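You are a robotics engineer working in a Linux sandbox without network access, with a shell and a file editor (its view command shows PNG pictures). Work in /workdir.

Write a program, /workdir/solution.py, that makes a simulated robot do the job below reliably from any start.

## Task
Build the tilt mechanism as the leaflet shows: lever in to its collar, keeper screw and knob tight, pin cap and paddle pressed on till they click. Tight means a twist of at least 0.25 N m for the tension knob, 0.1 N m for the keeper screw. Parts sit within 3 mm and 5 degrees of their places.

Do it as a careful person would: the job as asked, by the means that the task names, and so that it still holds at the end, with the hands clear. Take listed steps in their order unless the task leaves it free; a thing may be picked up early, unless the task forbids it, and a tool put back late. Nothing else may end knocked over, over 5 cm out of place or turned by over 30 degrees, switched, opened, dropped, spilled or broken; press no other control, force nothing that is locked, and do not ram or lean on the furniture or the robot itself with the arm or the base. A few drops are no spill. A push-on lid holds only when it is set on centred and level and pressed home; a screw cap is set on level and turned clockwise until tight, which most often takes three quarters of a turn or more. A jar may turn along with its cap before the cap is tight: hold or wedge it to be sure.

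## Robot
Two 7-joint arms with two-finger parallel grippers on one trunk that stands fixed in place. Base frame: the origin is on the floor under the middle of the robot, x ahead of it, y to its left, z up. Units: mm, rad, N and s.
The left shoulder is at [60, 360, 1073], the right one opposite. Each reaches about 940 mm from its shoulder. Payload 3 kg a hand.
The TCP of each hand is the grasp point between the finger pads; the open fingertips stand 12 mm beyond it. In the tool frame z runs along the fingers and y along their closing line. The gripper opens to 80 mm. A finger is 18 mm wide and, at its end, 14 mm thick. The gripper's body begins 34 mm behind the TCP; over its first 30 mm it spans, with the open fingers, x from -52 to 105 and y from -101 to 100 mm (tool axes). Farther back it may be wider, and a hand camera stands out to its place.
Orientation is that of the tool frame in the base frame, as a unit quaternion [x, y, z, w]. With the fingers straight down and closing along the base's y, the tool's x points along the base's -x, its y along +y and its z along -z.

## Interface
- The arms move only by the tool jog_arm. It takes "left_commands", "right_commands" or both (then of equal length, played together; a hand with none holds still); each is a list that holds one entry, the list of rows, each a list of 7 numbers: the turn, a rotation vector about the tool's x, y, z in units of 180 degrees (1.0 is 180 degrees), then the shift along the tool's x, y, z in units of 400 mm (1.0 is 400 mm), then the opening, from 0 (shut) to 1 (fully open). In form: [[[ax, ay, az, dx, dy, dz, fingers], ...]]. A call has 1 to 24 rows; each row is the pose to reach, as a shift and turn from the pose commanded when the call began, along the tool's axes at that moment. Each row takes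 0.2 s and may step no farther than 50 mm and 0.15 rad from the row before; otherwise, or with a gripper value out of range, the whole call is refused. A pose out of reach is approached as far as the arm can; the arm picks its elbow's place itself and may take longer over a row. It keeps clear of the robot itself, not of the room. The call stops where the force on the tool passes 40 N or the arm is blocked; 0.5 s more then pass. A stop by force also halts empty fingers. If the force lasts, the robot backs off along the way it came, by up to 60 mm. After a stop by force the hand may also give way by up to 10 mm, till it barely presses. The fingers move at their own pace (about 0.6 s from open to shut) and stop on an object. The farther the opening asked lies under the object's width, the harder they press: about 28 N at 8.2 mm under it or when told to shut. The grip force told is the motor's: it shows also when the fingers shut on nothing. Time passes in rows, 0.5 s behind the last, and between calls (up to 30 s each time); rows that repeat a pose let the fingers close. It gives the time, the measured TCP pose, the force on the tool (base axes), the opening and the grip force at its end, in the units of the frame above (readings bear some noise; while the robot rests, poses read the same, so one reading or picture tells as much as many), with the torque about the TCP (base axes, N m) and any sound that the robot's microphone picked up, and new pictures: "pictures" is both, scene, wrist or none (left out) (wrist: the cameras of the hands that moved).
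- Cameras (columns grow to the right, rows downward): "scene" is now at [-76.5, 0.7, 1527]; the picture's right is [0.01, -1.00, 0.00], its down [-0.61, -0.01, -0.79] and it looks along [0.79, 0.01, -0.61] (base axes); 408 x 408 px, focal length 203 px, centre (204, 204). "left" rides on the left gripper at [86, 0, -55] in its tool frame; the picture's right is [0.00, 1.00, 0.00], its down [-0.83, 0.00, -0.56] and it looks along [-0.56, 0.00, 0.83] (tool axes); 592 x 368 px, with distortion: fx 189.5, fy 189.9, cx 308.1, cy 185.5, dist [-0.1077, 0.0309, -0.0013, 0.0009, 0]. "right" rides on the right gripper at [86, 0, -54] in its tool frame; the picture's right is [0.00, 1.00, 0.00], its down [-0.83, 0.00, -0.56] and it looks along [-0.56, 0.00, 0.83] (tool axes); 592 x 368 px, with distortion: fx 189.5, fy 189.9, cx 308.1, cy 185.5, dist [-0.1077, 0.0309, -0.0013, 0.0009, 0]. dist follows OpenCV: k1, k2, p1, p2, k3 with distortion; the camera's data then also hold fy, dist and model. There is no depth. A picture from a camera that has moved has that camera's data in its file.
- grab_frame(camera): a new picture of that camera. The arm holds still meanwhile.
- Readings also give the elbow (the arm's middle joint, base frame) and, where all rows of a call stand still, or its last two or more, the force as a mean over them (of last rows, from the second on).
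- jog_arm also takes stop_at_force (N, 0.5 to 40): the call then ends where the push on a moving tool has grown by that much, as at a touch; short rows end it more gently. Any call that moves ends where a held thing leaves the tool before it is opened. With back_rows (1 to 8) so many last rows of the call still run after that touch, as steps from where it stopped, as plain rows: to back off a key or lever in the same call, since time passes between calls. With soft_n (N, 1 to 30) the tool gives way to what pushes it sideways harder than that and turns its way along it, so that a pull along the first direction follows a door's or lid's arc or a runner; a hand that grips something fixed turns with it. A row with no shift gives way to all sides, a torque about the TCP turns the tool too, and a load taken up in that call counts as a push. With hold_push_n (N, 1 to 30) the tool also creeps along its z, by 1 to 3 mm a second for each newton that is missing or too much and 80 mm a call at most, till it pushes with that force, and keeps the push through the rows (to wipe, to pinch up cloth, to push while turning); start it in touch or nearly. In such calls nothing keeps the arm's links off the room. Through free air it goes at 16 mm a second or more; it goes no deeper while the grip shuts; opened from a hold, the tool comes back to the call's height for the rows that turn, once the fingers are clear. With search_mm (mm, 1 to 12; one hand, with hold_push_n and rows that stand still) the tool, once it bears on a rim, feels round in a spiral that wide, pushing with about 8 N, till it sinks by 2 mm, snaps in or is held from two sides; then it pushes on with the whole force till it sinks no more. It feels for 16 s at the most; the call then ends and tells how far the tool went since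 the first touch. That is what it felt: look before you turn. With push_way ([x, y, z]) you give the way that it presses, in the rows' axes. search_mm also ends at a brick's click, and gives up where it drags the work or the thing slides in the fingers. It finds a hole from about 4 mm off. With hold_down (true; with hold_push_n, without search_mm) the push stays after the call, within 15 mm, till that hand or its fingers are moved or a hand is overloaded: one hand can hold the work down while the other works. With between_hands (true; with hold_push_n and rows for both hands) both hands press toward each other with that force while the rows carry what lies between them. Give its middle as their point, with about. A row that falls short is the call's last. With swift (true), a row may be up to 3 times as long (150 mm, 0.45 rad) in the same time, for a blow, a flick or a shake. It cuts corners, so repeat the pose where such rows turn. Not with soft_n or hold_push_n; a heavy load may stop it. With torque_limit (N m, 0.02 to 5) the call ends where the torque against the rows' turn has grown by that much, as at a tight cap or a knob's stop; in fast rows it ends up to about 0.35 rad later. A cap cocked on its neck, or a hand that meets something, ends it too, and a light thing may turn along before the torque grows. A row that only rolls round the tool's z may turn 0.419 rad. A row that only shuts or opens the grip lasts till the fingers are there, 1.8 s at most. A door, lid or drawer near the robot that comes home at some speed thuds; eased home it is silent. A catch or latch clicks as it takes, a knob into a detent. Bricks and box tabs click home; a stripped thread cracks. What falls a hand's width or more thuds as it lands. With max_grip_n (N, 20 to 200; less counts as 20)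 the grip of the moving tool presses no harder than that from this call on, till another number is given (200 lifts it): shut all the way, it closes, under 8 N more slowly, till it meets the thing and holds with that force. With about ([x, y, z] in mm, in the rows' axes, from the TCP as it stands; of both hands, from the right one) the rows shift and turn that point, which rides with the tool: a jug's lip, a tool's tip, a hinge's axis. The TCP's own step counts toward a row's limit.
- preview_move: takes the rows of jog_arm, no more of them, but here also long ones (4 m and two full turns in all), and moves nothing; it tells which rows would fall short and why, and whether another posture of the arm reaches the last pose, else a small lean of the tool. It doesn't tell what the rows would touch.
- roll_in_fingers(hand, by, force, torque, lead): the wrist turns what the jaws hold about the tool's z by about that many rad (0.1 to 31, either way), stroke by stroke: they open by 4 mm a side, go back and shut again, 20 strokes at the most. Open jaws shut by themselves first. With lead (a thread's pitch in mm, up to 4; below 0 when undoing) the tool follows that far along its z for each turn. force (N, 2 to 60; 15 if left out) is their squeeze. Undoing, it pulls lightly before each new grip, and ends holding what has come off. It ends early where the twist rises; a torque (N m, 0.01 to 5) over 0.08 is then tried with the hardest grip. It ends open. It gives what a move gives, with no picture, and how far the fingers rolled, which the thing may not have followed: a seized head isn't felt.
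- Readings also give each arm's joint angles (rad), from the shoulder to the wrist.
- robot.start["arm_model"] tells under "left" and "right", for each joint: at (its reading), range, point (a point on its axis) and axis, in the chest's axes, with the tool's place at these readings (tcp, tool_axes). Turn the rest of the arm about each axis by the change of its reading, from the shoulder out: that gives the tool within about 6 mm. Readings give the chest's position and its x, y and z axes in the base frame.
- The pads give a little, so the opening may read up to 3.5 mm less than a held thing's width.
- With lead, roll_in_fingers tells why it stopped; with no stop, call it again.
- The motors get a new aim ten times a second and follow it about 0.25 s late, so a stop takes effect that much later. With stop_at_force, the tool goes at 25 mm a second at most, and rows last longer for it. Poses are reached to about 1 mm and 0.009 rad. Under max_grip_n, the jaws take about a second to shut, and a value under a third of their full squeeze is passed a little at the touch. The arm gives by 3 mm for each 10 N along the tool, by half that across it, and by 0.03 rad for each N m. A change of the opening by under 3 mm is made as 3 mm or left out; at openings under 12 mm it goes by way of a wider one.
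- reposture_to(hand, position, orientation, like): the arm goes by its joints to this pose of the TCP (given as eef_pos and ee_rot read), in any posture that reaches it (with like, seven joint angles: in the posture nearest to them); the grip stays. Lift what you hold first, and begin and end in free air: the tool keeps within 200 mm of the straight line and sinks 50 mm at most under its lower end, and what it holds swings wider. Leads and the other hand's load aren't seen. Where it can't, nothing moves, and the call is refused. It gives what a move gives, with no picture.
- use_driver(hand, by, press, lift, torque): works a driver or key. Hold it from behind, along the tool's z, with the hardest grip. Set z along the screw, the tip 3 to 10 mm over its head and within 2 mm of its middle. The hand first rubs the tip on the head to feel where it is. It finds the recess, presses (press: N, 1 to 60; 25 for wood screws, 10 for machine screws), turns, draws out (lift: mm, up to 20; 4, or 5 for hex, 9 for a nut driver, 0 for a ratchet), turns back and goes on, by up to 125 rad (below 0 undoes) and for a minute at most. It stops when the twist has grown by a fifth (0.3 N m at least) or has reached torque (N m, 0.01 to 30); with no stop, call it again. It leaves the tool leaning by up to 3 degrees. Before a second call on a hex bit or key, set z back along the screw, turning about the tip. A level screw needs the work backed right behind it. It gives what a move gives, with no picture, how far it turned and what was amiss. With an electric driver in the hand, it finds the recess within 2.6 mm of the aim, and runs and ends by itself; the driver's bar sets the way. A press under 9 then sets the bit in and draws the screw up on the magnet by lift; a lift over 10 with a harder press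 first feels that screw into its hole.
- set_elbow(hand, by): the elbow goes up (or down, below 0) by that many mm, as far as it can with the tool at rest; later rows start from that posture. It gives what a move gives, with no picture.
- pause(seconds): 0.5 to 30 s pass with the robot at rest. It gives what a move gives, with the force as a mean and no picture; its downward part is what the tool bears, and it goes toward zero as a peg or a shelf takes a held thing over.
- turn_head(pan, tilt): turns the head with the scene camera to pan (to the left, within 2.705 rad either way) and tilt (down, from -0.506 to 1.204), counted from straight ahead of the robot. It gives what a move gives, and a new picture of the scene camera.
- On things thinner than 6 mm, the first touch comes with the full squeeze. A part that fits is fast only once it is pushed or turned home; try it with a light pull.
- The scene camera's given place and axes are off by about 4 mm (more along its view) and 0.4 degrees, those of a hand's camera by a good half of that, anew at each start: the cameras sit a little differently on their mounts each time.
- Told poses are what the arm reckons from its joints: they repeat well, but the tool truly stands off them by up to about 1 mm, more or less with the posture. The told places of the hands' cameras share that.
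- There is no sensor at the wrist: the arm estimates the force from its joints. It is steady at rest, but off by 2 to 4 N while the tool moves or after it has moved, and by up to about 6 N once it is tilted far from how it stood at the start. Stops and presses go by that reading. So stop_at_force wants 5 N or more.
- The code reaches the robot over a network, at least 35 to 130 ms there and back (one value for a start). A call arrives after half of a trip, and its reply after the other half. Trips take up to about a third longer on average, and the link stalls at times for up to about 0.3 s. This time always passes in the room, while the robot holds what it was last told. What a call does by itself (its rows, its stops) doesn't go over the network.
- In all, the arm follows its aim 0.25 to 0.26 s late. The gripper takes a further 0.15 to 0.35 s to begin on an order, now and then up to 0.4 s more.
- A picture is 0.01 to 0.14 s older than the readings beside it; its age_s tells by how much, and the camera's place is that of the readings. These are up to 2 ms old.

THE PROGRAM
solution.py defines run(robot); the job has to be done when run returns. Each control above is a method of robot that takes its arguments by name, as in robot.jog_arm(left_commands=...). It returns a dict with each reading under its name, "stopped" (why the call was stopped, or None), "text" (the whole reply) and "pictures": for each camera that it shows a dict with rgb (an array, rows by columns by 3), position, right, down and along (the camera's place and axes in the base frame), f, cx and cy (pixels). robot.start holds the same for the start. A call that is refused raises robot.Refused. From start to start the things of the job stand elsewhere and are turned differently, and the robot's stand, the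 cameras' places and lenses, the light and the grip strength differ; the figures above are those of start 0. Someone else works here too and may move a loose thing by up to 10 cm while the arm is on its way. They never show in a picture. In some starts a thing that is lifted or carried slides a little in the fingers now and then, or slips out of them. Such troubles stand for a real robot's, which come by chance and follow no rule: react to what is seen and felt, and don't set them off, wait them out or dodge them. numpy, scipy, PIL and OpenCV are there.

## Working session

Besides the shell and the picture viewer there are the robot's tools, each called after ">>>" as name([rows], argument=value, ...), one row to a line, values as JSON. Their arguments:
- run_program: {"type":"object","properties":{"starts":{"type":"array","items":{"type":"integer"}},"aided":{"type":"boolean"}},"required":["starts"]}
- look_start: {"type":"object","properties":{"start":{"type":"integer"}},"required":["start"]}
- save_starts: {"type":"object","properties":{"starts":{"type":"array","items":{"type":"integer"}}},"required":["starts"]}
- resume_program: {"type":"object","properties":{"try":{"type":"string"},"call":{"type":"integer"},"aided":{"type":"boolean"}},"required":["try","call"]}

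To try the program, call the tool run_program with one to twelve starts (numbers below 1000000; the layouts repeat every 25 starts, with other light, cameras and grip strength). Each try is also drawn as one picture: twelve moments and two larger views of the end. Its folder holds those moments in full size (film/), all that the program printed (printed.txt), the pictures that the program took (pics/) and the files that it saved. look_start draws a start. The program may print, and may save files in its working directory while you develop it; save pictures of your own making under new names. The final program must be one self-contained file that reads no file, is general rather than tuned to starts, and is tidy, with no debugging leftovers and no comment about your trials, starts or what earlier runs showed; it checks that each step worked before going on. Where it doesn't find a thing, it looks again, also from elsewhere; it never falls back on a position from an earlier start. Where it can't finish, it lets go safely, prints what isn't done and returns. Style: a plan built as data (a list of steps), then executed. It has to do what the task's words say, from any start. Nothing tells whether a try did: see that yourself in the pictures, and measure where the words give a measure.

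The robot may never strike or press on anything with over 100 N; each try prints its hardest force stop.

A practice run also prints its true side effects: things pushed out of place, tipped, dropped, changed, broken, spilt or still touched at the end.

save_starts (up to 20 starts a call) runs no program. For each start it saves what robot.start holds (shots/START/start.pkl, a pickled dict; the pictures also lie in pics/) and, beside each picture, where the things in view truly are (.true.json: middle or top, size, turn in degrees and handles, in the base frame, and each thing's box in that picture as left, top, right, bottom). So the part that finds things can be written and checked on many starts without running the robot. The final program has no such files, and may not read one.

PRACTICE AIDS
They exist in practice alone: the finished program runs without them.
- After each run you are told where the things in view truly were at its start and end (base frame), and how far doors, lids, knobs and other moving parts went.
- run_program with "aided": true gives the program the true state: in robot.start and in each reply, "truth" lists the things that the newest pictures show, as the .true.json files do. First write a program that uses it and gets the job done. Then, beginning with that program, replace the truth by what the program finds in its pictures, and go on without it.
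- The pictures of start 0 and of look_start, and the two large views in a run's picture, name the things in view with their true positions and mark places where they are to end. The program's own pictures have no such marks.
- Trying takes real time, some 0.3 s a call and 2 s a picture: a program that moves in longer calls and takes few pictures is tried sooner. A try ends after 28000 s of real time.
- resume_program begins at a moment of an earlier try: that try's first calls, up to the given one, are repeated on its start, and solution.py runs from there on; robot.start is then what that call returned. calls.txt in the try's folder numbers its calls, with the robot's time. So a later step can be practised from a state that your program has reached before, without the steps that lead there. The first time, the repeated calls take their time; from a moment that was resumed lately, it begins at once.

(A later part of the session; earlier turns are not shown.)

```bash
cd /workdir; cat src/b_models.py src/b_parts.py
```

```text
def plate_shape():
    """x runs toward the stud, y to the side of the pin's head, z up from the foot."""
    s = Shape(4).box((-125, 125), (-88, 88), (0, 18)).box((-112.5, 112.5), (-58.4, 45.1), (18, 20.8), edges=False)
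    half = [(83.7, 45.1), (83.7, 80.3), (112.5, 80.3), (112.5, -80.3), (83.7, -80.3), (83.7, -58.4)]
    s.loop([(x, y, 20.5) for x, y in half + [(-x, y) for x, y in half[::-1]]])
    for side in (1, -1):
        s.prism([(-98.2, 20.5), (39.7, 20.5), (39.7, 32), (21.7, 65), (-62.5, 65), (-98.2, 28)],
                *sorted((30.2 * side, 33 * side)), axes=(0, 2, 1))
        for y in (30.2 * side, 33 * side):
            s.ring((PIVOT[0], y, PIVOT[1]), Y, 4.6).ring((LEVER_HOLE[0], y, LEVER_HOLE[1]), Y, 4.3)
        s.ring((98.4, 67.2 * side, 23), Z, 6.6).ring((-98.4, 67.2 * side, 23), Z, 6.6)
    s.rod(20.5, 31.3, 3.1, at=(PEG, 0)).rod(20.5, 82, 3.8, at=(STUD, 0))
    for y in ((-57.6, -54.2), (-36.8, -33.3)):
        s.box((-87.3, -63.4), y, (55.7, 58))
    return s.box((-87.3, -63.4), (-57.6, -33.3), (20.5, 55.7)).ring((*SCREW_HOLE, 55.7), Z, 2.7)


def housing_shape():
    s = Shape(3).box((-75, 8.4), (-28.8, 28.8), (0, 50.7)).box((8.4, 74.8), (-24.4, 24.4), (0, 3.6))
    s.rod(50.7, 77.2, 19.5, at=(SOCKET, 0)).ring((SOCKET, 0, 77.2), Z, 15.2).ring((51.2, 0, 5.5), Z, 10.3)
    for y in (-28.8, 28.8):
        s.ring((-9.4, y, 22.3), Y, 4.3).ring((-61.5, y, 31), Y, 4.3)
    return s


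def keeper_shape():
    s = Shape(2).box((-26.2, -0.9), (-7.6, 7.6), (18, 40.3)).box((-0.9, 25.9), (-7.6, 7.6), (18, 20.5))
    s.box((-26.2, -18.5), (-7.6, 7.6), (0, 18)).box((-9.2, -0.9), (-7.6, 7.6), (0, 18))
    return s.ring((15.9, 0, 20.5), Z, 3)


def paddle_shape():
    outline = [(-9, 24), (9, 24), (21.3, 41), (21.3, 70.5), (15, 77), (-15, 77), (-21.3, 70.5), (-21.3, 41)]
    return Shape(3).prism(outline, -7.7, 7.7, axes=(1, 2, 0)).rod(0, 24, 7.5)


def gripper_shape(opening):
    """In the tool's frame; all but the fingers is drawn a little too large."""
    s = Shape().prism([(-21, -32), (21, -32), (34, -72), (34, -122), (-34, -122), (-34, -72)], -106, 106, (0, 2, 1), False)
    for side in (1, -1):
        y = lambda d: side * (opening / 2 + d)
        s.box((-9.2, 9.2), sorted((y(0), y(14))), (-5, 12.4), False)
        s.prism([(y(8), -5), (y(14), -5), (y(26), -24), (y(26), -34), (y(10), -34)], -10.5, 10.5, (1, 2, 0), False)
    s.box((-55, -25), (-27, 27), (-86, -34), False).box((20, 78), (-83, -20), (-150, -103), False)
    s.prism([(73, -56), (93, -42), (117, -66), (100, -86), (30, -104), (30, -83)], -22, 22, (0, 2, 1), False)
    return s.rod(-290, -100, 50, edges=False)


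def board_shape():
    """The parts board with its cradles and its label; z is 0 on its top."""
    s = Shape(10).loop([(-175, -450, 0), (175, -450, 0), (175, 450, 0), (-175, 450, 0)])
    for x, half, places, top in ((-134, 10, (295, 340), 15), (-139, 10, (-110, -265), 15),
                                 (-78, 21, (-155,), 30), (-78, 31, (-243, -310), 30)):
        for y in places:
            s.box((x - half, x + half), (y - 6, y + 6), (0, top), False)
    s.box((-155, -125), (-395, -365), (0, 16), False).rod(0, 7, 10, at=(-5, 325), edges=False)
    return s.box((-174, -154), (314, 444), (-2, -1), False)


def surroundings_shape():
    """The room that the leaflet and the cloth take up behind the board."""
    s = Shape().prism([(190, -9), (400, -9), (400, 300), (365, 300)], -230, 230, (0, 2, 1), False)
    return s.box((60, 300), (480, 700), (-9, 80), False)


def pad_marks(opening):
    """The edges between the dark pads and the fingers, as the hand's own camera sees them."""
    s = Shape(1.5)
    for side in (1, -1):
        inner, outer = side * (opening / 2 + 2), side * (opening / 2 + 9)
        s.line((9.6, inner, 8), (9.6, outer, 8)).line((9.6, outer, 7), (9.6, outer, -4.8))
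        s.line((8.6, outer, -5.85), (-8.6, outer, -5.85)).line((-9.6, outer - side, -5.85), (-9.6, inner + side, -5.85))
    return s


# Places on the plate and in the housing.
PEG, STUD, SOCKET = -20.3, 65.4, -35.5
PIVOT, LEVER_HOLE, SCREW_HOLE = (5.8, 43), (-46.2, 52), (-75.3, -45.5)

# Round parts have their z along their axis and their origin at the end that goes in first.
SHAPES = {
    "board": board_shape(),
    "surroundings": surroundings_shape(),
    "plate": plate_shape(),
    "stop": Shape(2).rod(0, 14, 11).ring((0, 0, 14), Z, 4.3),
    "housing": housing_shape(),
    "pin": Shape(2).turned((0, 2.3), (4, 3.9), (78, 3.9), (78, 7.9), (91.5, 7.9)),
    "cap": Shape(1.5).turned((0, 8.4), (15.2, 8.4), (16.7, 7)),
    "spring": Shape(2.5).rod(0, 39.2, 17).ring((0, 0, 39.2), Z, 13.1),
    "sleeve": Shape(3).rod(0, 37, 23).ring((0, 0, 37), Z, 18.5),
    "washer": Shape(2).rod(0, 4.8, 17.1).ring((0, 0, 4.8), Z, 5.3),
    "knob": Shape(3).turned((0, 16), (4, 16), (4, 24.3), (9, 26.7), (37, 26.7), (42, 24.3)),
    "lever": Shape(3).turned((0, 2.4), (5, 3.8), (74, 3.8), (74, 8.7), (77.3, 8.7), (77.3, 3.8), (220, 3.8)),
    "keeper": keeper_shape(),
    "screw": Shape(1).turned((0, 2.35), (11.7, 2.35), (11.7, 4.8), (14.5, 4.8), (15.6, 3.7)),
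    "paddle": paddle_shape(),
    "gas lift": Shape(4).turned((0, 12), (25, 13.9), (85, 13.9), (85, 24.4), (200, 24.4)),
    "screwdriver": Shape(3).turned((0, 1.2), (4, 2.3), (103.5, 2.3), (103.5, 10.3), (107.5, 12.7), (126.5, 12.5), (152, 16),
                                   (195.5, 16.8), (204, 10)).ring((0, 0, 126.5), Z, 12.6).ring((0, 0, 191.5), Z, 16.8),
}

SEATS = {
    "stop": shift(PEG, 0, 21),
    "housing": shift(14.8, 0, 21),
    "pin": frame(Y, (PIVOT[0], -45, PIVOT[1])),
    "cap": frame(-Y, (PIVOT[0], -33.3, PIVOT[1])),
    "spring": shift(STUD, 0, 25),
    "sleeve": shift(STUD, 0, 25),
    "washer": shift(STUD, 0, 65),
    "knob": shift(STUD, 0, 70),
    "lever": frame(-Y, (LEVER_HOLE[0], 41, LEVER_HOLE[1])),
    "keeper": shift(SCREW_HOLE[0] + 15.9, SCREW_HOLE[1], 37.7) @ turn(Z, 180),
    "screw": shift(*SCREW_HOLE, 46.5),
    "paddle": frame(-Y, (LEVER_HOLE[0], -157.3, LEVER_HOLE[1])),
    "gas lift": shift(14.8 + SOCKET, 0, 72),
}

BOARD, TABLE = 749.0, 740.0
WORK = shift(-70, 55, 0) @ turn(Z, -10)  # the place on the board where both hands reach all round the plate


# ---------------------------------------------------------------- the parts: how they look, lie, are held and go in

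@dataclass(eq=False)
class Grip:
    pose: np.ndarray  # the tool in the part's frame
    width: float
    cost: float = 0
    rough: bool = False  # good only for moving the part to a better place
    doubt: float = 0  # how much narrower than width the part may turn out between the fingers


@dataclass
class Part:
    hand: str
    paints: list  # colours, each with the range of z that has it
    rests: list  # how it may lie: the slope of its z and its spin about it; the proper way comes first
    spin: float  # it is the same when turned about its z by this much
    grips: list
    way: list = ()  # the shifts from its seat through which it goes in
    home: float = 3  # how far short of the way's last point it may stop
    cradle: np.ndarray = None  # where the board keeps it
    squeeze: float = 0  # the opening asked to hold it

    @property
    def turns(self):
        return [turn(Z, degrees) for degrees in np.arange(0, 360, self.spin)]


def grips(z, width, pitches, spins=(0,), at=(0, 0), x=0, back=0, cost=0, **kind):
    """Grips across a part at the height z, the first pitch and spin being the best. Pitch 0 is from its top."""
    return [Grip(shift(*at, z) @ turn(Z, spin) @ turn(Y, pitch) @ DOWN @ shift(x, 0, -back), width,
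                 cost + 0.7 * i + 0.1 * j, **kind) for i, pitch in enumerate(pitches) for j, spin in enumerate(spins)]


def straight(start, end=0):
    return [(0, 0, start), (0, 0, end)]


def lowest(name, pose):
    return apply(pose, SHAPES[name].corners)[:, 2].min()


def grounded(name, pose, height):
    return shift(0, 0, height - lowest(name, pose)) @ pose


def resting(name, slope, spin):
    """The pose of a part that lies on a floor at the origin."""
    pose = turn(Y, 90 - slope) @ turn(Z, spin)
    return grounded(name, shift(-apply(pose, SHAPES[name].middle)) @ pose, 0)


UPRIGHT, LYING, INVERTED = (90, 0), (0, 0), (-90, 0)
DARK, GREY = [("dark", 0, 999)], [("grey", 0, 999)]
TUMBLED = (45, -45, 60, -60, 90, -90, 135, -135)
SCOOPS = [Grip(shift(0, 0, 9) @ turn(Y, 76) @ turn(Z, spin) @ DOWN @ shift(x, 0, -9.6), 15, 2 + abs(x) / 4 + np.sin(np.radians(spin)) ** 2,
               rough=True, doubt=11) for spin in range(0, 360, 15) for x in (0, 4, -4, 7, -7)]

# In the order in which they are looked for: what is easy to tell comes first.
PARTS = {
    "plate": Part("left", [("dark", 19, 21)], [UPRIGHT], 360,
                  grips(55, 66, (0, -12, 12, -24, 24), (0, 180), at=(-5, 0))),
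    "gas lift": Part("right", [("grey", 0, 85), ("dark", 85, 200)], [LYING], 7.5,
                     grips(128, 49, (90, -90)), straight(36), 8, cradle=frame(-Y, (-78, -140, 28))),
    "housing": Part("left", DARK, [UPRIGHT, (0, 90), (0, -90)], 360,
                    grips(66, 39, (0,), (90, 270, 75, 105, 255, 285), at=(SOCKET, 0))
                    + grips(68, 39, (-15, -28, 15), (90, 270), at=(SOCKET, 0), cost=1)
                    + grips(68, 39, (0, -15, -28), (45, 135, 225, 315, 0, 180), at=(SOCKET, 0), cost=2, rough=True)
                    + grips(69, 39, TUMBLED[:4], (90, 270), at=(SOCKET, 0), cost=4), straight(68)),
    "screwdriver": Part("right", [("red", 104, 126), ("dark", 126, 192)], [(2.3, 0)], 7.5,
                        grips(149, 33, (-107, -100), back=5)),
    "paddle": Part("right", DARK, [LYING], 180,
                   grips(12, 15, (90, 75), (0, 5, -5, 7, -7), back=9)
                   + grips(55, 42.6, (90, -90, 75, -75), back=8, cost=2, rough=True), straight(30), 12),
    "lever": Part("right", DARK, [LYING], 7.5, grips(118, 7.6, (90, 75), back=6.5) + grips(118, 7.6, (90, -90), back=9.5, cost=2),
                  straight(86), 2, cradle=frame(-Y, (-139, -80, 14))),
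    "pin": Part("left", GREY, [(3, 0)], 15, grips(85, 15.8, (-50, -60, -70), x=-5.7, back=8.7)
                + grips(50, 7.8, (-90, 90), back=8, cost=2, rough=True), straight(90), 4, cradle=frame(Y, (-134, 275.3, 14))),
    "washer": Part("left", GREY, [UPRIGHT], 15, grips(11, 34.2, (0,)) + grips(13.4, 34.2, (0,), cost=2), straight(24), 6,
                   cradle=shift(-5, 325, 7)),
    "stop": Part("left", [("red", 0, 99)], [UPRIGHT, LYING], 7.5,
                 grips(15, 22, (0,)) + grips(16.3, 22, (-15, -28, 15), cost=1, rough=True)
                 + grips(7, 22, (60, -60, 90), back=7, cost=3, rough=True), straight(50), 8, squeeze=19.5),
    "cap": Part("right", [("orange", 0, 99)], [UPRIGHT, LYING], 15,
                grips(17, 16.8, (-28,)) + grips(16.5, 16.8, (0, -15, 15), cost=1, rough=True)
                + grips(11, 16.8, (-75, -60), back=9, cost=3) + grips(9, 16.8, (60, 90), back=9, cost=4, rough=True), straight(22), 6),
    "keeper": Part("right", GREY, [UPRIGHT, (0, 90), (0, -90)], 360,
                   grips(38, 25.3, (-10, -20, -30), (-90,), at=(-13.5, 0)) + grips(38, 25.3, (10, 20), (90,), at=(-13.5, 0), cost=2)
                   + grips(36, 15.2, (0, -20, 20), (0, 180), at=(-13.5, 0), cost=2, rough=True)
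                   + grips(33, 25.3, (-60, 60, -90, 90), (-90, 90), at=(-13.5, 0), back=9, cost=4, rough=True),
                   [(0, 1.5, 26), (0, 1.5, 9), (0, 0, 6), (0, 0, 0)], 4.5),
    "sleeve": Part("left", GREY, [UPRIGHT, LYING], 15,
                   grips(36, 46, (0, -15, -28, 15)) + grips(26, 46, TUMBLED, back=6, cost=3), straight(64), 8),
    "spring": Part("left", GREY, [UPRIGHT, LYING], 15,
                   grips(36, 34, (0, -15, -28, 15)) + grips(28, 34, TUMBLED, back=4, cost=3), straight(64), 2.5),
    "knob": Part("left", DARK, [UPRIGHT, LYING], 15,
                 grips(32, 52.5, (0,), doubt=2) + grips(34, 52.5, (-15, -28, 15), cost=1, rough=True, doubt=2)
                 + grips(28, 52.5, TUMBLED, back=7, cost=3, rough=True, doubt=2), straight(20, 10), 2.5),
    "screw": Part("right", [("speck", 0, 99)], [(14, 0), INVERTED], 15,
                  grips(13.4, 9.6, (76,), x=5.5, back=8.3) + SCOOPS
                  + [grip for x in (0, 5, -5) for grip in grips(5, 4.7, (155, 180, 205), x=x, back=6.5, cost=2 + abs(x), rough=True)],
                  straight(17, 7.5), 2),
}
```

```bash
cd /workdir; cat src/c_camera.py src/c_camera2.py
```

```text
# ---------------------------------------------------------------- pictures and edge fitting

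def camera_pose(picture):
    return rigid(np.column_stack([picture["right"], picture["down"], picture["along"]]), picture["position"])


class Shot:
    """One picture of a hand's camera, with where it was taken from."""

    def __init__(self, picture, hand):
        self.rgb = np.asarray(picture["rgb"], np.float32)
        self.smooth = cv2.GaussianBlur(self.rgb, (0, 0), 0.6)
        self.focal = np.array([picture["f"], picture["fy"]])
        self.centre = np.array([picture["cx"], picture["cy"]])
        self.dist = np.array(picture["dist"], float)
        self.told, self.hand, self.tool, self.opening = camera_pose(picture), hand, hand.pose, hand.opening
        self.blockers = [(hand.shape(), hand.pose)]

    @property
    def camera(self):
        return self.told @ twist(self.hand.mount)

    @cached_property
    def tone(self):
        return cv2.GaussianBlur(np.log(self.rgb.mean(2) + 15), (0, 0), 1)

    @cached_property
    def grain(self):
        """The cosine and sine of twice the direction of the short edges, fading where they are faint."""
        x, y = (cv2.Sobel(np.log(self.smooth + 15), -1, *order, scale=1 / 8) for order in ((1, 0), (0, 1)))
        grain = np.dstack([(y * y - x * x).mean(2), -2 * (x * y).mean(2)]) / ((x * x + y * y).mean(2, keepdims=True) + 0.03 ** 2)
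        half = np.arctan2(grain[..., 1], grain[..., 0]) / 2
        pixels, along = np.indices(half.shape[::-1]).T, np.dstack([np.cos(half), np.sin(half)])
        goes_on = np.min([(self.sample(grain, pixels + k * along) * unit(grain)).sum(2) for k in (-15, 15)], 0)
        return np.float32(grain * ramp(goes_on, 0.3, 0.1)[..., None])

    def _distort(self, x, y):
        k1, k2, p1, p2, k3 = self.dist
        r2 = np.minimum(x * x + y * y, 5)
        k = 1 + r2 * (k1 + r2 * (k2 + r2 * k3))
        return np.stack([x * k + 2 * p1 * x * y + p2 * (r2 + 2 * x * x), y * k + p1 * (r2 + 2 * y * y) + 2 * p2 * x * y], -1)

    def project(self, points):
        c = apply(inv(self.camera), points)
        depth = np.maximum(c[..., 2], 1e-3)
        return self._distort(c[..., 0] / depth, c[..., 1] / depth) * self.focal + self.centre

    def rays(self, pixels):
        goal = (np.asarray(pixels, float) - self.centre) / self.focal
        xy = goal.copy()
        for _ in range(12):
            xy += goal - self._distort(xy[..., 0], xy[..., 1])
        return unit(np.concatenate([xy, np.ones_like(xy[..., :1])], -1) @ self.camera[:3, :3].T)

    def sees(self, points, blockers=(), margin=1.2):
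        """Which points lie inside the picture and behind none of the blockers."""
        u, v = self.project(points).T
        seen = (u > 4) & (v > 4) & (u < self.rgb.shape[1] - 5) & (v < self.rgb.shape[0] - 5)
        eye = self.camera[:3, 3]
        for shape, pose in [*self.blockers, *blockers]:
            if seen.any():
                back = inv(pose)
                solids = shape if shape is not self.blockers[0][0] else shape.front
                seen[seen] = ~solids.hides(apply(back, points[seen]), apply(back, eye), margin)
        return seen

    def sample(self, image, pixels, method=cv2.INTER_LINEAR):
        grid = np.asarray(pixels, np.float32).reshape(-1, 2)
        rows = -(-len(grid) // 4096)
        padded = np.resize(grid, (rows, min(len(grid), 4096), 2))
        values = cv2.remap(image, padded[..., 0], padded[..., 1], method, borderMode=cv2.BORDER_REPLICATE)
        return values.reshape(-1, *image.shape[2:])[:len(grid)].reshape(*np.shape(pixels)[:-1], *image.shape[2:])

    def outline(self, shape, pose, blockers=(), everything=False):
        """The model's visible edge points, their pixels and the edges' normals in the picture."""
        points, tangents = shape.edges(apply(inv(pose), self.camera[:3, 3]))
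        points, tangents = apply(pose, points), tangents @ pose[:3, :3].T
        if not everything:
            seen = self.sees(points, blockers)
            points, tangents = points[seen], tangents[seen]
        pixels = self.project(points)
        along = unit(self.project(points + 0.1 * tangents) - pixels)
        return points, pixels, along[:, ::-1] * (-1, 1)

    def along_edges(self, shape, pose, moves):
        """How many of the model's edge points have an edge of their direction, for each move in the picture."""
        eye = apply(inv(pose), self.camera[:3, 3])
        points, tangents = shape.edges(eye)
        pixels = self.project(apply(pose, points))
        x, y = unit(self.project(apply(pose, points + 0.1 * tangents)) - pixels).T
        wanted = np.c_[x * x - y * y, 2 * x * y] * norm(np.cross(tangents, unit(eye)))[:, None]
        return (self.sample(self.grain, pixels + moves) * wanted).sum((-1, -2))

    def match(self, shape, pose, reach, blockers=(), everything=False):
        """Looks across each model edge for the picture's edge.

        Returns the points, the pixels that each moves across its edge per mm, the edge's offset and its weight.
        """
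        points, pixels, normals = self.outline(shape, pose, blockers, everything)
        if not len(points):
            return points, points, np.zeros(0), np.zeros(0)
        steps = np.arange(-reach - 1, reach + 1.01, 0.5)
        across = pixels[:, None] + normals[:, None] * steps[:, None]
        along = (normals[:, ::-1] * (1, -1))[:, None]
        profile = sum(self.sample(self.smooth, across + k * along, cv2.INTER_CUBIC) for k in (-1, 0, 1)) / 3
        slope, steps = norm(profile[:, 2:] - profile[:, :-2]), steps[1:-1]
        middle = slope[:, 1:-1]
        peaks = (middle > slope[:, :-2]) & (middle >= slope[:, 2:])
        merit = peaks * np.sqrt(middle) * np.exp(-0.85 * (steps[1:-1] / reach) ** 2)
        i, j = np.arange(len(points)), merit.argmax(1) + 1
        a, b, c = slope[i, j - 1], slope[i, j], slope[i, j + 1]
        offsets = steps[j] + np.clip(0.25 * (a - c) / np.minimum(a - 2 * b + c, -1e-6), -0.5, 0.5)
        gains = np.stack([((self.project(points + 0.1 * axis) - pixels) * normals).sum(1) * 10 for axis in np.eye(3)], 1)
        return points, gains, offsets, np.clip((b - 5) / 20, 0, 1) * peaks.any(1)


def leverage(points, gains, axes):
    """Pixels per mm of shift and per degree of turn about the axes of a pose."""
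    turning = np.cross(points - axes[:3, 3], gains) * np.pi / 180
    return np.hstack([gains @ axes[:3, :3], turning @ axes[:3, :3]])


def robust_step(jacobian, offsets, weights, slack, so_far, reach):
    """A least-squares step that disregards outliers and is drawn back by the slack."""
    prior, step = 1 / np.maximum(np.asarray(slack, float), 1e-4) ** 2, np.zeros(len(slack))
    for width in (0.6, 0.4, 0.3, 0.25, 0.25):
        w = weights / (1 + ((offsets - jacobian @ step) / (max(reach, 1.6) * width)) ** 2) ** 2
        step = np.linalg.solve(jacobian.T @ (jacobian * w[:, None]) + np.diag(prior), jacobian.T @ (w * offsets) - prior * so_far)
    return step


@dataclass
class Fit:
    pose: np.ndarray
    support: float  # the share of the visible edge that the pictures confirm
    count: int


def fit(shape, pose, shots, slack, reaches=(4, 3, 2, 1.5), blockers=(), axes=None):
    """Moves a model onto its edges in the shots. slack: how far it may shift along and turn about the axes."""
    axes = shift(apply(pose, shape.corners.mean(0))) if axes is None else axes
    delta, now = np.zeros(6), pose
    for reach in reaches:
        points, gains, offsets, weights = map(np.concatenate, zip(*(s.match(shape, now, reach, blockers) for s in shots)))
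        jacobian = leverage(points, gains, axes @ shift(delta[:3]))
        step = robust_step(jacobian, offsets, weights, slack, delta, reach)
        delta = delta + step
        now = axes @ twist(delta) @ inv(axes) @ pose
    support = (weights * np.exp(-((offsets - jacobian @ step) / 0.7) ** 2)).sum() / max(len(weights), 1)
    return Fit(rigid(now[:3, :3], now[:3, 3]), support, len(weights))


def find_pads(hand, shots):
    """A first value of how the camera sits on its mount, from where the dark pads show."""
    grid = np.arange(-5, 5.1, 0.5)
    trials = np.array([(x, y, z) for z in np.arange(-4.5, 4.6, 1.5) for x in grid for y in grid])
    merit = np.zeros(len(trials))
    hand.mount = np.zeros(6)
    for shot in shots:
        points, pixels, normals = shot.outline(pad_marks(shot.opening), shot.tool, everything=True)
        middles = np.outer(np.sign(apply(inv(shot.tool), points)[:, 1]), (0, shot.opening / 2 + 4, 0)) + Z
        normals = normals * np.sign(((pixels - shot.project(apply(shot.tool, middles))) * normals).sum(1))[:, None]
        moved = shot.project(points - (trials @ shot.camera[:3, :3].T)[:, None])
        merit += np.tanh(2 * (shot.sample(shot.tone, moved + normals) - shot.sample(shot.tone, moved - normals))).mean(1)
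    hand.mount[:3] = trials[merit.argmax()]


def calibrate(hand, shots, plate=None):
    """Refines the camera's mount from the pads and, if given, from the plate, whose refined pose is returned."""
    slack, delta = np.array([2, 2, 2, 0.25, 0.25, 0.25, 5, 5, 5, 0.05, 0.05, 2]), np.zeros(6)
    for reach in (2.5, 2, 1.5, 1.5):
        blocks = []
        for shot in shots:
            points, gains, offsets, weights = shot.match(pad_marks(shot.opening), shot.tool, reach, everything=True)
            blocks.append((np.c_[-leverage(points, gains, shot.camera), 0 * gains, 0 * gains], offsets, weights * 8 / len(shots)))
            if plate is not None:
                now = plate @ twist(delta)
                points, gains, offsets, weights = shot.match(SHAPES["plate"], now, reach)
                blocks.append((np.c_[-leverage(points, gains, shot.camera), leverage(points, gains, now)], offsets, weights * 0.3))
        step = robust_step(*map(np.concatenate, zip(*blocks)), slack, np.r_[hand.mount, delta], reach)
        hand.mount, delta = hand.mount + step[:6], delta + step[6:]
    return None if plate is None else plate @ twist(delta)


# ---------------------------------------------------------------- finding things

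CELL = 2.5


def ramp(value, low, high):
    return np.clip((value - low) / (high - low), 0, 1)


def cells(low, high):
    return np.stack(np.meshgrid(np.arange(low[0], high[0], CELL), np.arange(low[1], high[1], CELL), indexing="ij"), -1)


def beyond(board, points):
    """How far the points lie outside the board's outline."""
    return (np.abs(apply(inv(board), points)[..., :2]) - (175, 450)).max(-1)


def floor(board, points, margin=0):
    """The height of the board or the table under the points."""
    return np.where(beyond(board, points) < margin, BOARD, TABLE)


def gleam(shot, pose, moves):
    """How much brighter the head of a lying screw shows than what is next to it, for each move in the picture."""
    if abs(pose[2, 2]) > 0.9:
        return 5
    spots = np.array([(-4.8, 0, 13.2), (-2.3, 0, 9), (-2, 4.2, 13.4), (-2, -4.2, 13.4)])
    tones = shot.sample(shot.tone, shot.project(apply(frame(pose[:3, 2], pose[:3, 3]), spots)) + moves)
    return 10 * np.tanh(3 * (tones[..., 0] - tones[..., 1:].max(-1)))


class Evidence:
    """The colours in some shots, leaving out the pixels that known things explain."""

    def __init__(self, shots, board=None, blockers=()):
        self.shots, self.board, self.blockers, self.layers = shots, board, blockers, {}

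    def colours(self, shot, colour):
        """For each pixel how much it looks like the colour, measured against the board's wood, and if it counts."""
        height, width = shot.rgb.shape[:2]
        spread = lambda values: cv2.resize(np.float32(values).reshape(height // 4, width // 4), (width, height))
        eye, rays = shot.camera[:3, 3], shot.rays(np.mgrid[1.5:width:4, 1.5:height:4].T.reshape(-1, 2))
        counts = shot.sees(eye + 1000 * rays, self.blockers, 3)
        red, green, blue = np.moveaxis(np.log((shot.smooth + 10) / (shot.hand.wood + 10)), 2, 0)
        if colour == "wood":
            return np.dstack([ramp(red - blue, -0.3, -0.15) * ramp(green, -0.9, -0.6), spread(counts) ** 2])
        behind = eye + rays * (TABLE - eye[2]) / np.minimum(rays[:, 2:], -0.01)
        table = spread((apply(inv(self.board), behind)[:, :2] > (-218, -595)).all(1)) * (blue - red < 0.75)
        behind = eye + rays * (BOARD - eye[2]) / np.minimum(rays[:, 2:], -0.01)
        bare = np.uint8(np.where((table > 0.5) | (colour == "speck"), shot.rgb[..., 2], shot.hand.wood[2]))
        around = np.log((cv2.medianBlur(bare, 17 if colour == "speck" else 125) + 10.0) / (shot.hand.wood[2] + 10))
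        on_board = spread(beyond(self.board, behind)) < -3
        grey = ramp(blue - red, 0.05, 0.22) * np.maximum(on_board, ramp(around - blue, 0.1, 0.3))
        plain = ramp(green - red, -0.3, -0.1)
        like = {"grey": np.maximum(grey, ramp(-green, 0.6, 1)) * plain,
                "dark": np.maximum(grey * ramp(-green, 0, 0.3), ramp(-green, 0.5, 0.9)) * plain,
                "speck": np.maximum(grey * on_board, ramp(np.abs(around - blue), 0.05, 0.25)) * ramp(green - red, -0.08, -0.02),
                "red": ramp(red + blue - 2 * green, 0.3, 0.6),
                "orange": ramp(red - blue, 0.25, 0.55) * ramp(green - blue, 0, 0.15)}[colour]
        return np.dstack([like, spread(counts) ** 2 * table])

    def agreement(self, colour, points):
        """How much the shots agree that the points have the colour; near shots count most."""
        if colour not in self.layers:
            self.layers[colour] = [np.float32(self.colours(shot, colour)) for shot in self.shots]
        total = weights = 0
        for shot, layers in zip(self.shots, self.layers[colour]):
            values = shot.sample(layers, shot.project(points))
            weight = values[..., 1] * (300 / np.maximum(norm(points - shot.camera[:3, 3]), 200)) ** 3
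            total, weights = total + weight * values[..., 0], weights + weight
        return np.float32(total / (weights + 0.15))

    def painted(self, name, pose):
        """How well the inside of a part at this pose has the part's colours."""
        shares = []
        for colour, low, high in PARTS[name].paints:
            points = SHAPES[name].between(low, high)
            shares.append(self.agreement(colour, apply(pose, 0.8 * points + 0.2 * points.mean(0))).mean())
        return np.mean(shares)

    def candidates(self, name, rest, ground, count):
        """The likeliest poses of a part that rests in the given way somewhere on the ground."""
        shape = SHAPES[name]
        radius = (norm(apply(rest, shape.corners)[:, :2]).max() // CELL + 4) * CELL
        around = cells((-radius, -radius), (radius + 1, radius + 1))
        headings = np.zeros(1) if PARTS[name].spin < 180 and abs(rest[2, 2]) > 0.99 else np.arange(0, 360, 7.5 if radius > 70 else 20)
        slices = []
        for colour, low, high in PARTS[name].paints:
            heights = apply(rest, shape.between(low, high))[:, 2]
            for share in (0.03, 0.48, 0.95) if np.ptp(heights) > 12 and abs(rest[2, 2]) > 0.9 else (0.48,):
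                height = heights.min() + share * np.ptp(heights)
                points = np.dstack([around, around[..., :1] * 0 + height]).reshape(-1, 3)
                slices.append((self.agreement(colour, ground + height * Z) ** 2, points, low, high))
        scores = np.zeros((len(headings), *ground.shape[:2]), np.float32)
        for score, yaw in zip(scores, headings):
            local = [(apply(inv(turn(Z, yaw) @ rest), points), low, high) for _, points, low, high in slices]
            away = np.array([np.max([shape.distance(p), low - p[:, 2], p[:, 2] - high], 0) for p, low, high in local])
            inside, halo = away < 0.3, (away > 2) & (away < 7)
            for (seen, *_), kernel in zip(slices, inside / inside.sum() - 0.7 * halo / halo.sum()):
                score += cv2.filter2D(seen, -1, np.float32(kernel).reshape(around.shape[:2]), borderType=cv2.BORDER_CONSTANT)
        index = np.indices(scores.shape, sparse=True)
        for _ in range(count):
            k, i, j = np.unravel_index(scores.argmax(), scores.shape)
            yield shift(ground[i, j]) @ turn(Z, headings[k]) @ rest
            alike = np.abs((headings - headings[k] + 180) % 360 - 180) < 50
            scores[alike[index[0]] & (np.hypot(index[1] - i, index[2] - j) * CELL < max(0.55 * radius, 10))] = -9

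    def weigh(self, name, found):
        """Lets a fit's support count the part's colours too."""
        found.support *= ramp(self.painted(name, found.pose), -0.1, 0.6) * ramp(found.count, 0, 30)
        return found

    def nearest(self, point, count):
        return sorted(self.shots, key=lambda s: norm(s.camera[:3, 3] - point) + 999 * ~s.sees(point[None], self.blockers)[0])[:count]

    def scan_screw(self, centre, radius, poses):
        """The screw is too small and shiny to be drawn onto its edges, so its poses are tried all around the centre."""
        ground = centre + np.moveaxis(np.mgrid[-radius:radius + 1, -radius:radius + 1, :1], 0, -1)[:, :, 0]
        ground[..., 2] = floor(self.board, ground)
        origin, shots = ground.mean((0, 1)), self.nearest(centre, 3)
        scores = np.zeros((len(poses), *ground.shape[:2]), np.float32)
        for shot in shots:
            moves = (shot.project(ground + 4 * Z) - shot.project(origin + 4 * Z))[:, :, None]
            for score, pose in zip(scores, shift(origin) @ poses):
                own = np.float32(shot.along_edges(SHAPES["screw"], pose, moves) + gleam(shot, pose, moves))
                score += cv2.GaussianBlur(own + cv2.dilate(own, None), (0, 0), 0.6) / 2 / len(shots)
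        k, i, j = np.unravel_index(scores.argmax(), scores.shape)
        best = shift(ground[i, j]) @ poses[k]
        room = min(shape.distance(apply(inv(pose), ground[i, j][None] + 4 * Z))[0] for shape, pose in self.blockers)
        return Fit(best, scores.max() / 60 * ramp(self.painted("screw", best), 0, 0.25) * ramp(room, -20, 14), 0)

    def refit(self, name, pose):
        """Fits a part that should be very near the pose."""
        middle = apply(pose, SHAPES[name].middle)
        if name == "screw":
            return self.scan_screw(middle, 3, [grounded(name, shift(-middle) @ pose, 0)])
        return self.weigh(name, fit(SHAPES[name], pose, self.shots, (2, 2, 0.1, 0.1, 0.1, 2), blockers=self.blockers))

    def examine(self, name, pose):
        """Fits a part near the pose; at the board's edge it may lean."""
        shape, middle = SHAPES[name], apply(pose, SHAPES[name].middle)
        if name == "screw":
            lying = [turn(Z, yaw) @ resting(name, *PARTS[name].rests[0]) for yaw in range(0, 360, 15)]
            return self.scan_screw(middle, 8, lying + [resting(name, *INVERTED)])
        outside = beyond(self.board, apply(pose, shape.corners))
        poses, slack = [pose], (4, 4, 0.5, 0.3, 0.3, 8)
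        if outside.min() < 2 and outside.max() > -2 and shape.size.max() < 100:
            out = unit([beyond(self.board, middle + axis) - beyond(self.board, middle) for axis in np.eye(3)])
            edge = (middle - out * beyond(self.board, middle)) * (1, 1, 0) + BOARD * Z
            poses.append(about(grounded(name, pose, BOARD), edge, turn(np.cross(Z, out), 19)))
            slack = (4, 4, 3, 8, 8, 8)
        reaches = (6, 4, 3, 2, 1.5) if shape.size.max() > 30 else (3, 2, 1.5, 1.5)
        fits = [fit(shape, pose, self.nearest(middle, 4), slack, reaches, self.blockers) for pose in poses]
        return self.weigh(name, max(fits, key=lambda f: f.support))

    def search(self, name, centre, radius):
        """The best places of a part within the radius of the centre, best first; a fallen part needs more support."""
        part, (x, y) = PARTS[name], self.board[:2, 3]
        low, high = np.maximum(centre[:2] - radius, (x - 225, y - 580)), np.minimum(centre[:2] + radius, (x + 195, y + 580))
        xy = cells(np.minimum(low, high - 20), np.maximum(high, low + 20))
        ground = np.dstack([xy, floor(self.board, np.dstack([xy, xy[..., :1]]))])
        fits = [] if part.cradle is None else [self.examine(name, self.board @ part.cradle)]
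        if not fits or fits[0].support < 0.4:
            for rest in part.rests:
                fallen = rest != part.rests[0] and name != "screw"
                if not fallen or max(found.support for found in fits) < 0.33:
                    poses = self.candidates(name, resting(name, *rest), ground, 12 if name == "screw" else 6)
                    found = [self.examine(name, pose) for pose in poses]
                    fits += [replace(f, support=f.support * (0.75 if fallen else 1)) for f in found]
        return sorted(fits, key=lambda f: -f.support)


def find_tip(shot, length):
    """The tip of the held screwdriver in the tool's frame, or None: the dark spot in which its shiny shaft ends."""
    tone = shot.smooth.mean(2)
    dark = cv2.GaussianBlur(np.log((cv2.medianBlur(np.uint8(tone), 15) + np.float32(15.5)) / (tone + 15)), (0, 0), 0.6)
    tips = np.array(list(itertools.product(np.arange(-25, 25, 0.25), np.arange(-15, 15, 0.25), [length])))
    at = lambda share, side=0: shot.sample(dark, shot.project(apply(shot.tool, tips * share + side * Y)), cv2.INTER_CUBIC)
    shaft = np.mean([np.minimum(at(share), 0.08) for share in np.arange(0.7, 0.96, 0.03)], 0)
    merit = at(0.99) + shaft - np.maximum(at(1.06), 0) - (at(0.99, 4.5) + at(0.99, -4.5)) / 2
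    return tips[merit.argmax()] if merit.max() > 0.17 else None


def find_board(shots):
    xy = cells((450, -750), (1070, 850))
    ground = np.dstack([xy, np.full(xy.shape[:2], BOARD)])
    wood = Evidence(shots).agreement("wood", ground)
    best = cv2.blur(wood, (int(900 / CELL), int(350 / CELL)), borderType=cv2.BORDER_CONSTANT).argmax()
    pose = shift(ground.reshape(-1, 3)[best])
    return fit(SHAPES["board"], pose, shots, (8, 8, 0, 0, 0, 2), (8, 6, 4, 3, 2, 1.5), axes=pose)
```

```bash
cd /workdir; cat dev/logx.py; cat dev/lg.sh; cat dev/ls.py; cat dev/build.sh; cat dev/col1.py; cat /tmp/p1.py; ls runs | tail -30; ls runs/030_start3
```

```text
# ================================================================ DEV LOGGER (not part of the final program)
import pickle, os, json, time, traceback, sys
_NAMES={'mechanism plate':'plate','rubber stop':'stop','rocker housing':'housing','pivot pin':'pin','tension spring':'spring','spring sleeve':'sleeve','spring washer':'washer','height lever':'lever','lever keeper':'keeper','short gas lift':'gas lift','pin cap':'cap','tension knob':'knob','height paddle':'paddle','cross screwdriver':'screwdriver','keeper screw':'screw'}
class _D: calls=0; pics=0; clock=0; truth={}; fresh=set(); f=None; bench=None; shots=[]; step=0
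def _log(*a):
    if _D.f is None: _D.f=open('log.txt','a',buffering=1)
    _D.f.write('%4d %6.1f '%(_D.calls,_D.clock)+' '.join(str(x) for x in a)+'\n')
def _r(v,n=1): return np.round(np.asarray(v,float),n).tolist()
def _where(): return '>'.join(f.name for f in traceback.extract_stack()[:-2] if not f.name.startswith(('_','<')) and f.name not in('run','carry_out','call','rows','line','main','wrapper'))[-70:]
def _err(name,pose):
    t=_D.truth.get(name)
    if t is None: return 'notruth'
    e=apply(pose,SHAPES[name].middle)-np.array(t['centre'])
    s='err%s'%_r(e)
    if name in('plate','housing','keeper'): s+=' dyaw %.1f'%((heading(pose)-t['yaw']-(-90 if name=='keeper' else 90)+180)%360-180)
    return s+(' tilt %.0f'%t.get('tilt',0))+('' if name in _D.fresh else ' STALE')
def _rel(name):
    t,p=_D.truth.get(name),_D.truth.get('plate')
    if not t or not p: return ''
    P=shift(p['centre'][0],p['centre'][1],749)@turn(Z,p['yaw']+90)
    return 'true-in-plate %s want %s'%(_r(apply(inv(P),t['centre'])),_r(apply(SEATS[name],SHAPES[name].middle)) if name in SEATS else '')
_call=Hand.call
def _call2(self,control,**a):
    try: reply=_call(self,control,**a)
    finally: _D.calls+=1
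    _D.clock=reply.get('clock',0)
    opts={k:(len(v[0]) if k.endswith('commands') else v) for k,v in a.items()}
    extra=[l for l in reply['text'].splitlines() if l.startswith('heard')] if control=='jog_arm' else [l for l in reply['text'].splitlines() if not l.startswith(('left_','right_','chest','head ','clock'))]
    _log(self.name[0],control[:4],str(opts).replace('_commands','').replace("'",'').replace('stop_at_force','saf'),'p',_r(self.pose[:3,3]),'z',_r(self.pose[:3,2],2),'F',_r(self.force),'op %.1f'%self.opening,
         'q',_r(self.joints,1),'STOP:'+str(reply['stopped']) if reply['stopped'] else '',extra or '',_where())
    return reply
Hand.call=_call2
_track=Hand.track
def _track2(self,poses,stopped):
    _track(self,poses,stopped)
    if apart(poses[0],poses[-1])>.01:
        with open('track.txt','a') as f: f.write(json.dumps([_D.calls,self.name,bool(stopped),self.held,_r((poses[-1]-poses[-2])[:3,3],2),_r((self.pose-poses[-1])[:3,3],2),_r(rotvec(self.pose@inv(poses[-1])),2),_r(self.force),_r(self.doubt,2),round(apart(poses[0],poses[-1]),1)])+'\n')
Hand.track=_track2
def _look(self):
    reply=self.robot.grab_frame(camera=self.name); _D.calls+=1; _D.pics+=1; _D.clock=reply.get('clock',_D.clock)
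    _D.fresh=set()
    for x in reply.get('truth') or []:
        n=_NAMES.get(x['name'],x['name']); _D.truth[n]=x; _D.fresh.add(n)
    pic=reply['pictures'][self.name]; self.pose=camera_pose(pic)@inv(self.lens); shot=Shot(pic,self); shot.no=_D.calls; B=_D.bench
    os.makedirs('shots',exist_ok=True)
    pickle.dump(dict(pic={**pic,'rgb':cv2.imencode('.png',np.asarray(pic['rgb'],np.uint8))[1]},hand=self.name,truth=dict(_D.truth),fresh=_D.fresh,state=_state(B)),open('shots/%04d.pkl'%_D.calls,'wb'))
    _log(self.name[0],'LOOK',_where())
    return shot
Hand.look=_look
def _state(B):
    return dict(poses=dict(B.poses),mounted=dict(B.mounted),missing=dict(B.missing),watcher=B.watcher and B.watcher.name,driver_home=B.driver_home,calls=_D.calls,step=_D.step,truth=dict(_D.truth),
        hands=[dict(mount=h.mount,wood=h.wood,held=h.held,grip=h.grip and dict(vars(h.grip)),sounds=list(h.sounds),barred=list(h.barred),aim=h.aim,asked=h.asked,doubt=h.doubt.copy(),move=h.move and (dict(vars(h.move.grip)),h.move.source),lens=h.lens,pose=h.pose,joints=h.joints,opening=h.opening) for h in B.hands])
_fit=fit
def fit(shape,pose,shots,slack,*a,**k):
    f=_fit(shape,pose,shots,slack,*a,**k); who=sys._getframe(1).f_code.co_name
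    if who not in('examine','<listcomp>','find_board'):
        n=next(n for n,s in SHAPES.items() if s is shape)
        _log('  FIT',who,n,'shots',[getattr(s,'no',0) for s in shots],'sup %.2f n %d'%(f.support,f.count),'moved',_r(apply(f.pose,shape.middle)-apply(pose,shape.middle)),'turned',_r(rotvec(f.pose@inv(pose))),_err(n,f.pose))
    return f
_exam=Evidence.examine
def _exam2(self,name,pose):
    f=_exam(self,name,pose)
    if sys._getframe(1).f_code.co_name=='confirm': _log('  EXAM',name,'sup %.2f n %d'%(f.support,f.count),_err(name,f.pose))
    return f
Evidence.examine=_exam2
_search=Evidence.search
def _search2(self,name,*a,**k):
    t=time.process_time(); fits=_search(self,name,*a,**k)
    _log('  SEARCH',name,' | '.join('%.2f %s'%(f.support,_err(name,f.pose)) for f in distinct(name,fits)[:3]),'cpu %.1f'%(time.process_time()-t))
    return fits
Evidence.search=_search2
_confirm=confirm
def confirm(B,name,pose):
    ok=_confirm(B,name,pose); _log('  CONFIRM',name,ok,_err(name,B.poses[name]) if ok else '', 'z',_r(B.poses[name][:3,2],2) if ok else ''); return ok
_pick=pick
def pick(B,m):
    _log('  PICK',m.name,m.hand.name,'grip',PARTS[m.name].grips.index(m.grip),'cost %.1f'%m.cost,'to',_r(m.target.pose[:3,3])); return _pick(B,m)
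_seat=check_seat
def check_seat(B,h,name):
    try: return _seat(B,h,name)
    finally: _log('  SEAT',name,name in B.mounted,_rel(name))
_insert=insert
def insert(B,h,spin):
    name=h.held
    try: return _insert(B,h,spin)
    finally: _log('  INSERTED',name,name in B.mounted,'in seat frame',_r((inv(B.seat(name))@h.pose@inv(h.grip.pose))[:3,3]))
_cal=calibrate
def calibrate(h,*a):
    p=_cal(h,*a); _log('  MOUNT',h.name,_r(h.mount,2),'' if p is None else _err('plate',p)); return p
_tinit=Trouble.__init__
def _tinit2(self,*a): _tinit(self,*a); _log('TROUBLE',*a,_where())
Trouble.__init__=_tinit2
_carry=carry_out
def carry_out(B,action,*a):
    _D.bench=B; _D.step=next((i for i,p in enumerate(PLAN) if p[1] is action and p[2:]==a),-1)
    _log('==== STEP',_D.step,action.__name__,*a,'cpu %.0f'%time.process_time())
    pickle.dump(_state(B),open('state%02d.pkl'%_D.step,'wb'))
    if _D.step>_CFG.get('until',99): raise SystemExit
    return _carry(B,action,*a)
_CFG=json.load(open('/workdir/tmp/cfg.json')) if os.path.exists('/workdir/tmp/cfg.json') else {}
_binit=Bench.__init__
def _binit2(B,robot):
    if 'state' in _CFG:
        first=pickle.load(open(_CFG['start'],'rb'))
        for k in('arm_model','pictures'): robot.start[k]=first[k]
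    else: pickle.dump({k:robot.start[k] for k in robot.start},open('start.pkl','wb'))
    _binit(B,robot); _D.bench=B
    for x in robot.start.get('truth') or []: _D.truth[_NAMES.get(x['name'],x['name'])]=x
    if 'state' in _CFG:
        s=pickle.load(open(_CFG['state'],'rb')); _D.calls=s['calls']; _D.truth=s['truth']
        B.poses,B.mounted,B.missing,B.driver_home=s["poses"],s["mounted"],s.get("missing",{}),s["driver_home"]; B.watcher=s['watcher'] and getattr(B,s['watcher'])
        for h,d in zip(B.hands,s['hands']):
            for k in('mount','wood','held','sounds','barred','aim','asked','lens','doubt'): setattr(h,k,d[k])
            h.move=d['move'] and Move(0,h,h.held,Grip(**d['move'][0]),d['move'][1],None)
            h.grip=d['grip'] and Grip(**d['grip'])
Bench.__init__=_binit2
_run=run
def run(robot):
    global print
    real=print
    def print(*a):
        _log('PRINT',*a)
        if not any(a[0]==p[0] for p in PLAN): real(str(_D.step),*a)
    if 'state' in _CFG:
        k=pickle.load(open(_CFG['state'],'rb'))['step']
        PLAN[:k]=[('skip',lambda b:None)]*k
    try: _run(robot)
    except SystemExit: real('until')
    except Exception:
        _log('CRASH',traceback.format_exc()); real('CRASH',traceback.format_exc()[-400:])
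    _log('END cpu %.0f'%time.process_time())
#!/bin/sh
# lg.sh RUN [from call] [to call] : compact log
awk -v a=${2:-0} -v b=${3:-99999} '$1>=a && $1<=b' /workdir/runs/$1/log.txt | sed 's/ q \[[^]]*\]//; s/jog_ //; s/{left: /{/; s/{right: /{/; s/the force on the tool changed by as much as was asked; the commanded pose now lies on the row.s line, as far along as the tool got/TOUCH/; s/stopped in row/row/; s/ (left hand)//; s/ (right hand)//; s/-0\.0,/0,/g; s/0\.0,/0,/g; s/, /,/g; s/  */ /g' | awk '{n=split($NF,p,">"); if(n>3){$NF=p[n-2]">"p[n-1]">"p[n]} print}' | cut -c1-${W:-230}
"""exec(open('dev/ls.py').read()): L(run,call) -> Shot with .truth .state ; bench_at(run,call)"""
exec(open('/workdir/dev/base.py').read())
from PIL import Image
class FH:
    shapes={}; shape=Hand.shape
def L(run,call):
    d=pickle.load(open(f'/workdir/runs/{run}/shots/{call:04d}.pkl','rb'))
    hs=d['state']['hands'][d['hand']=='right']; h=FH(); h.name=d['hand']
    for k,v in hs.items(): setattr(h,k,v)
    pic=dict(d['pic']); pic['rgb']=cv2.imdecode(pic['rgb'],1)
    s=Shot(pic,h); s.truth,s.fresh,s.state,s.no=d['truth'],d['fresh'],d['state'],call
    return s
def calls(run): return [int(f[-8:-4]) for f in sorted(glob.glob(f'/workdir/runs/{run}/shots/*.pkl'))]
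def bench_at(run,call=None,step=None):
    class Rb: start=pickle.load(open(f'/workdir/runs/{run}/start.pkl','rb'))
    B=Bench(Rb); s=L(run,call).state if call else pickle.load(open(f'/workdir/runs/{run}/state{step:02d}.pkl','rb'))
    B.poses,B.mounted,B.missing,B.driver_home=s["poses"],s["mounted"],s.get("missing",{}),s["driver_home"]
    for h,d in zip(B.hands,s['hands']):
        for k in('mount','wood','held','barred','aim','asked','lens','pose','joints','opening'): setattr(h,k,d[k])
        h.grip=d['grip'] and Grip(**d['grip'])
    return B
def TC(s,n): return np.array(s.truth[n]['centre'],float)
exec(open('/workdir/dev/offshot.py').read().split('def overlay')[1].join(['def overlay','']))
_bench_at=bench_at
def bench_at(*a,**k):
    B=_bench_at(*a,**k)
    for n,p in B.poses.items(): B.poses[n]=rigid(p[:3,:3],p[:3,3])
    for n,p in B.mounted.items(): B.mounted[n]=rigid(p[:3,:3],p[:3,3])
    return B
#!/bin/sh
# build.sh [extra files]: concatenates src/*.py and the extras into solution.py
cd /workdir; cat src/*.py "$@" > solution.py; python3 -m py_compile solution.py


def screw_views(B):
    h=B.right; t=np.array(_D.truth['screw']['centre'],float) if 'screw' in _D.truth else B.middle('screw')
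    B.park(B.left)
    for k,az in enumerate((-100,-65,-30,0,30,65,100,-100,-45,0,45,100)):
        tools=[];costs=[]
        for daz,tilt,far in itertools.product((0,12,-12),(0,-11,12),(1,1.2,1.4)):
            tool=turn(Z,az+daz)@turn(Y,tilt)@DOWN; cam=tool@h.lens
            d=cam[:3,2] if k<7 else unit(turn(Z,az+daz)[:3,:3]@(0.18,0,-1))
            eye=t-d*(132 if k<7 else 108)*far
            tools.append(shift(eye-cam[:3,3])@tool); costs.append(abs(daz)/12+abs(tilt)/12+5*(far-1))
        best,_=B.rate(h,[[x] for x in tools],80,B.cloud(h),costs,12)
        if best is None: continue
        try: B.travel(h,tools[best],80); h.look()
        except Trouble: pass
def tip2(B):
    h=B.left
    h.line(h.aim@turn(Z,-25*np.sign(h.joints[6]))); h.look()
    h.line(shift(0,0,-25)@h.aim); h.look()
PLAN[3:]=[('screw views',screw_views),('take',take_driver),('tip2',tip2),('return',return_driver),('withdraw',withdraw)]
import re
def sub(f,a,b,n=1):
    p='/workdir/src/'+f; s=open(p).read()
    assert s.count(a)>=1,(f,a)
    assert n==0 or s.count(a)==n,(f,a,s.count(a))
    open(p,'w').write(s.replace(a,b))
028_start1
028_start11
028_start19
028_start2
028_start3
028_start6
029_start0
029_start10
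029_start11
029_start12
029_start13
029_start15
029_start16
029_start17
029_start3
029_start4
029_start5
029_start6
030_start0
030_start1
030_start10
030_start11
030_start2
030_start3
030_start4
030_start5
030_start6
030_start7
030_start8
030_start9
calls.txt
film
film.png
log.txt
pics
printed.txt
shots
solution.py
start.pkl
state-1.pkl
state00.pkl
state01.pkl
state02.pkl
state03.pkl
state04.pkl
state05.pkl
state06.pkl
state07.pkl
state08.pkl
state09.pkl
state10.pkl
state11.pkl
state12.pkl
state13.pkl
state14.pkl
state15.pkl
state18.pkl
track.txt
```

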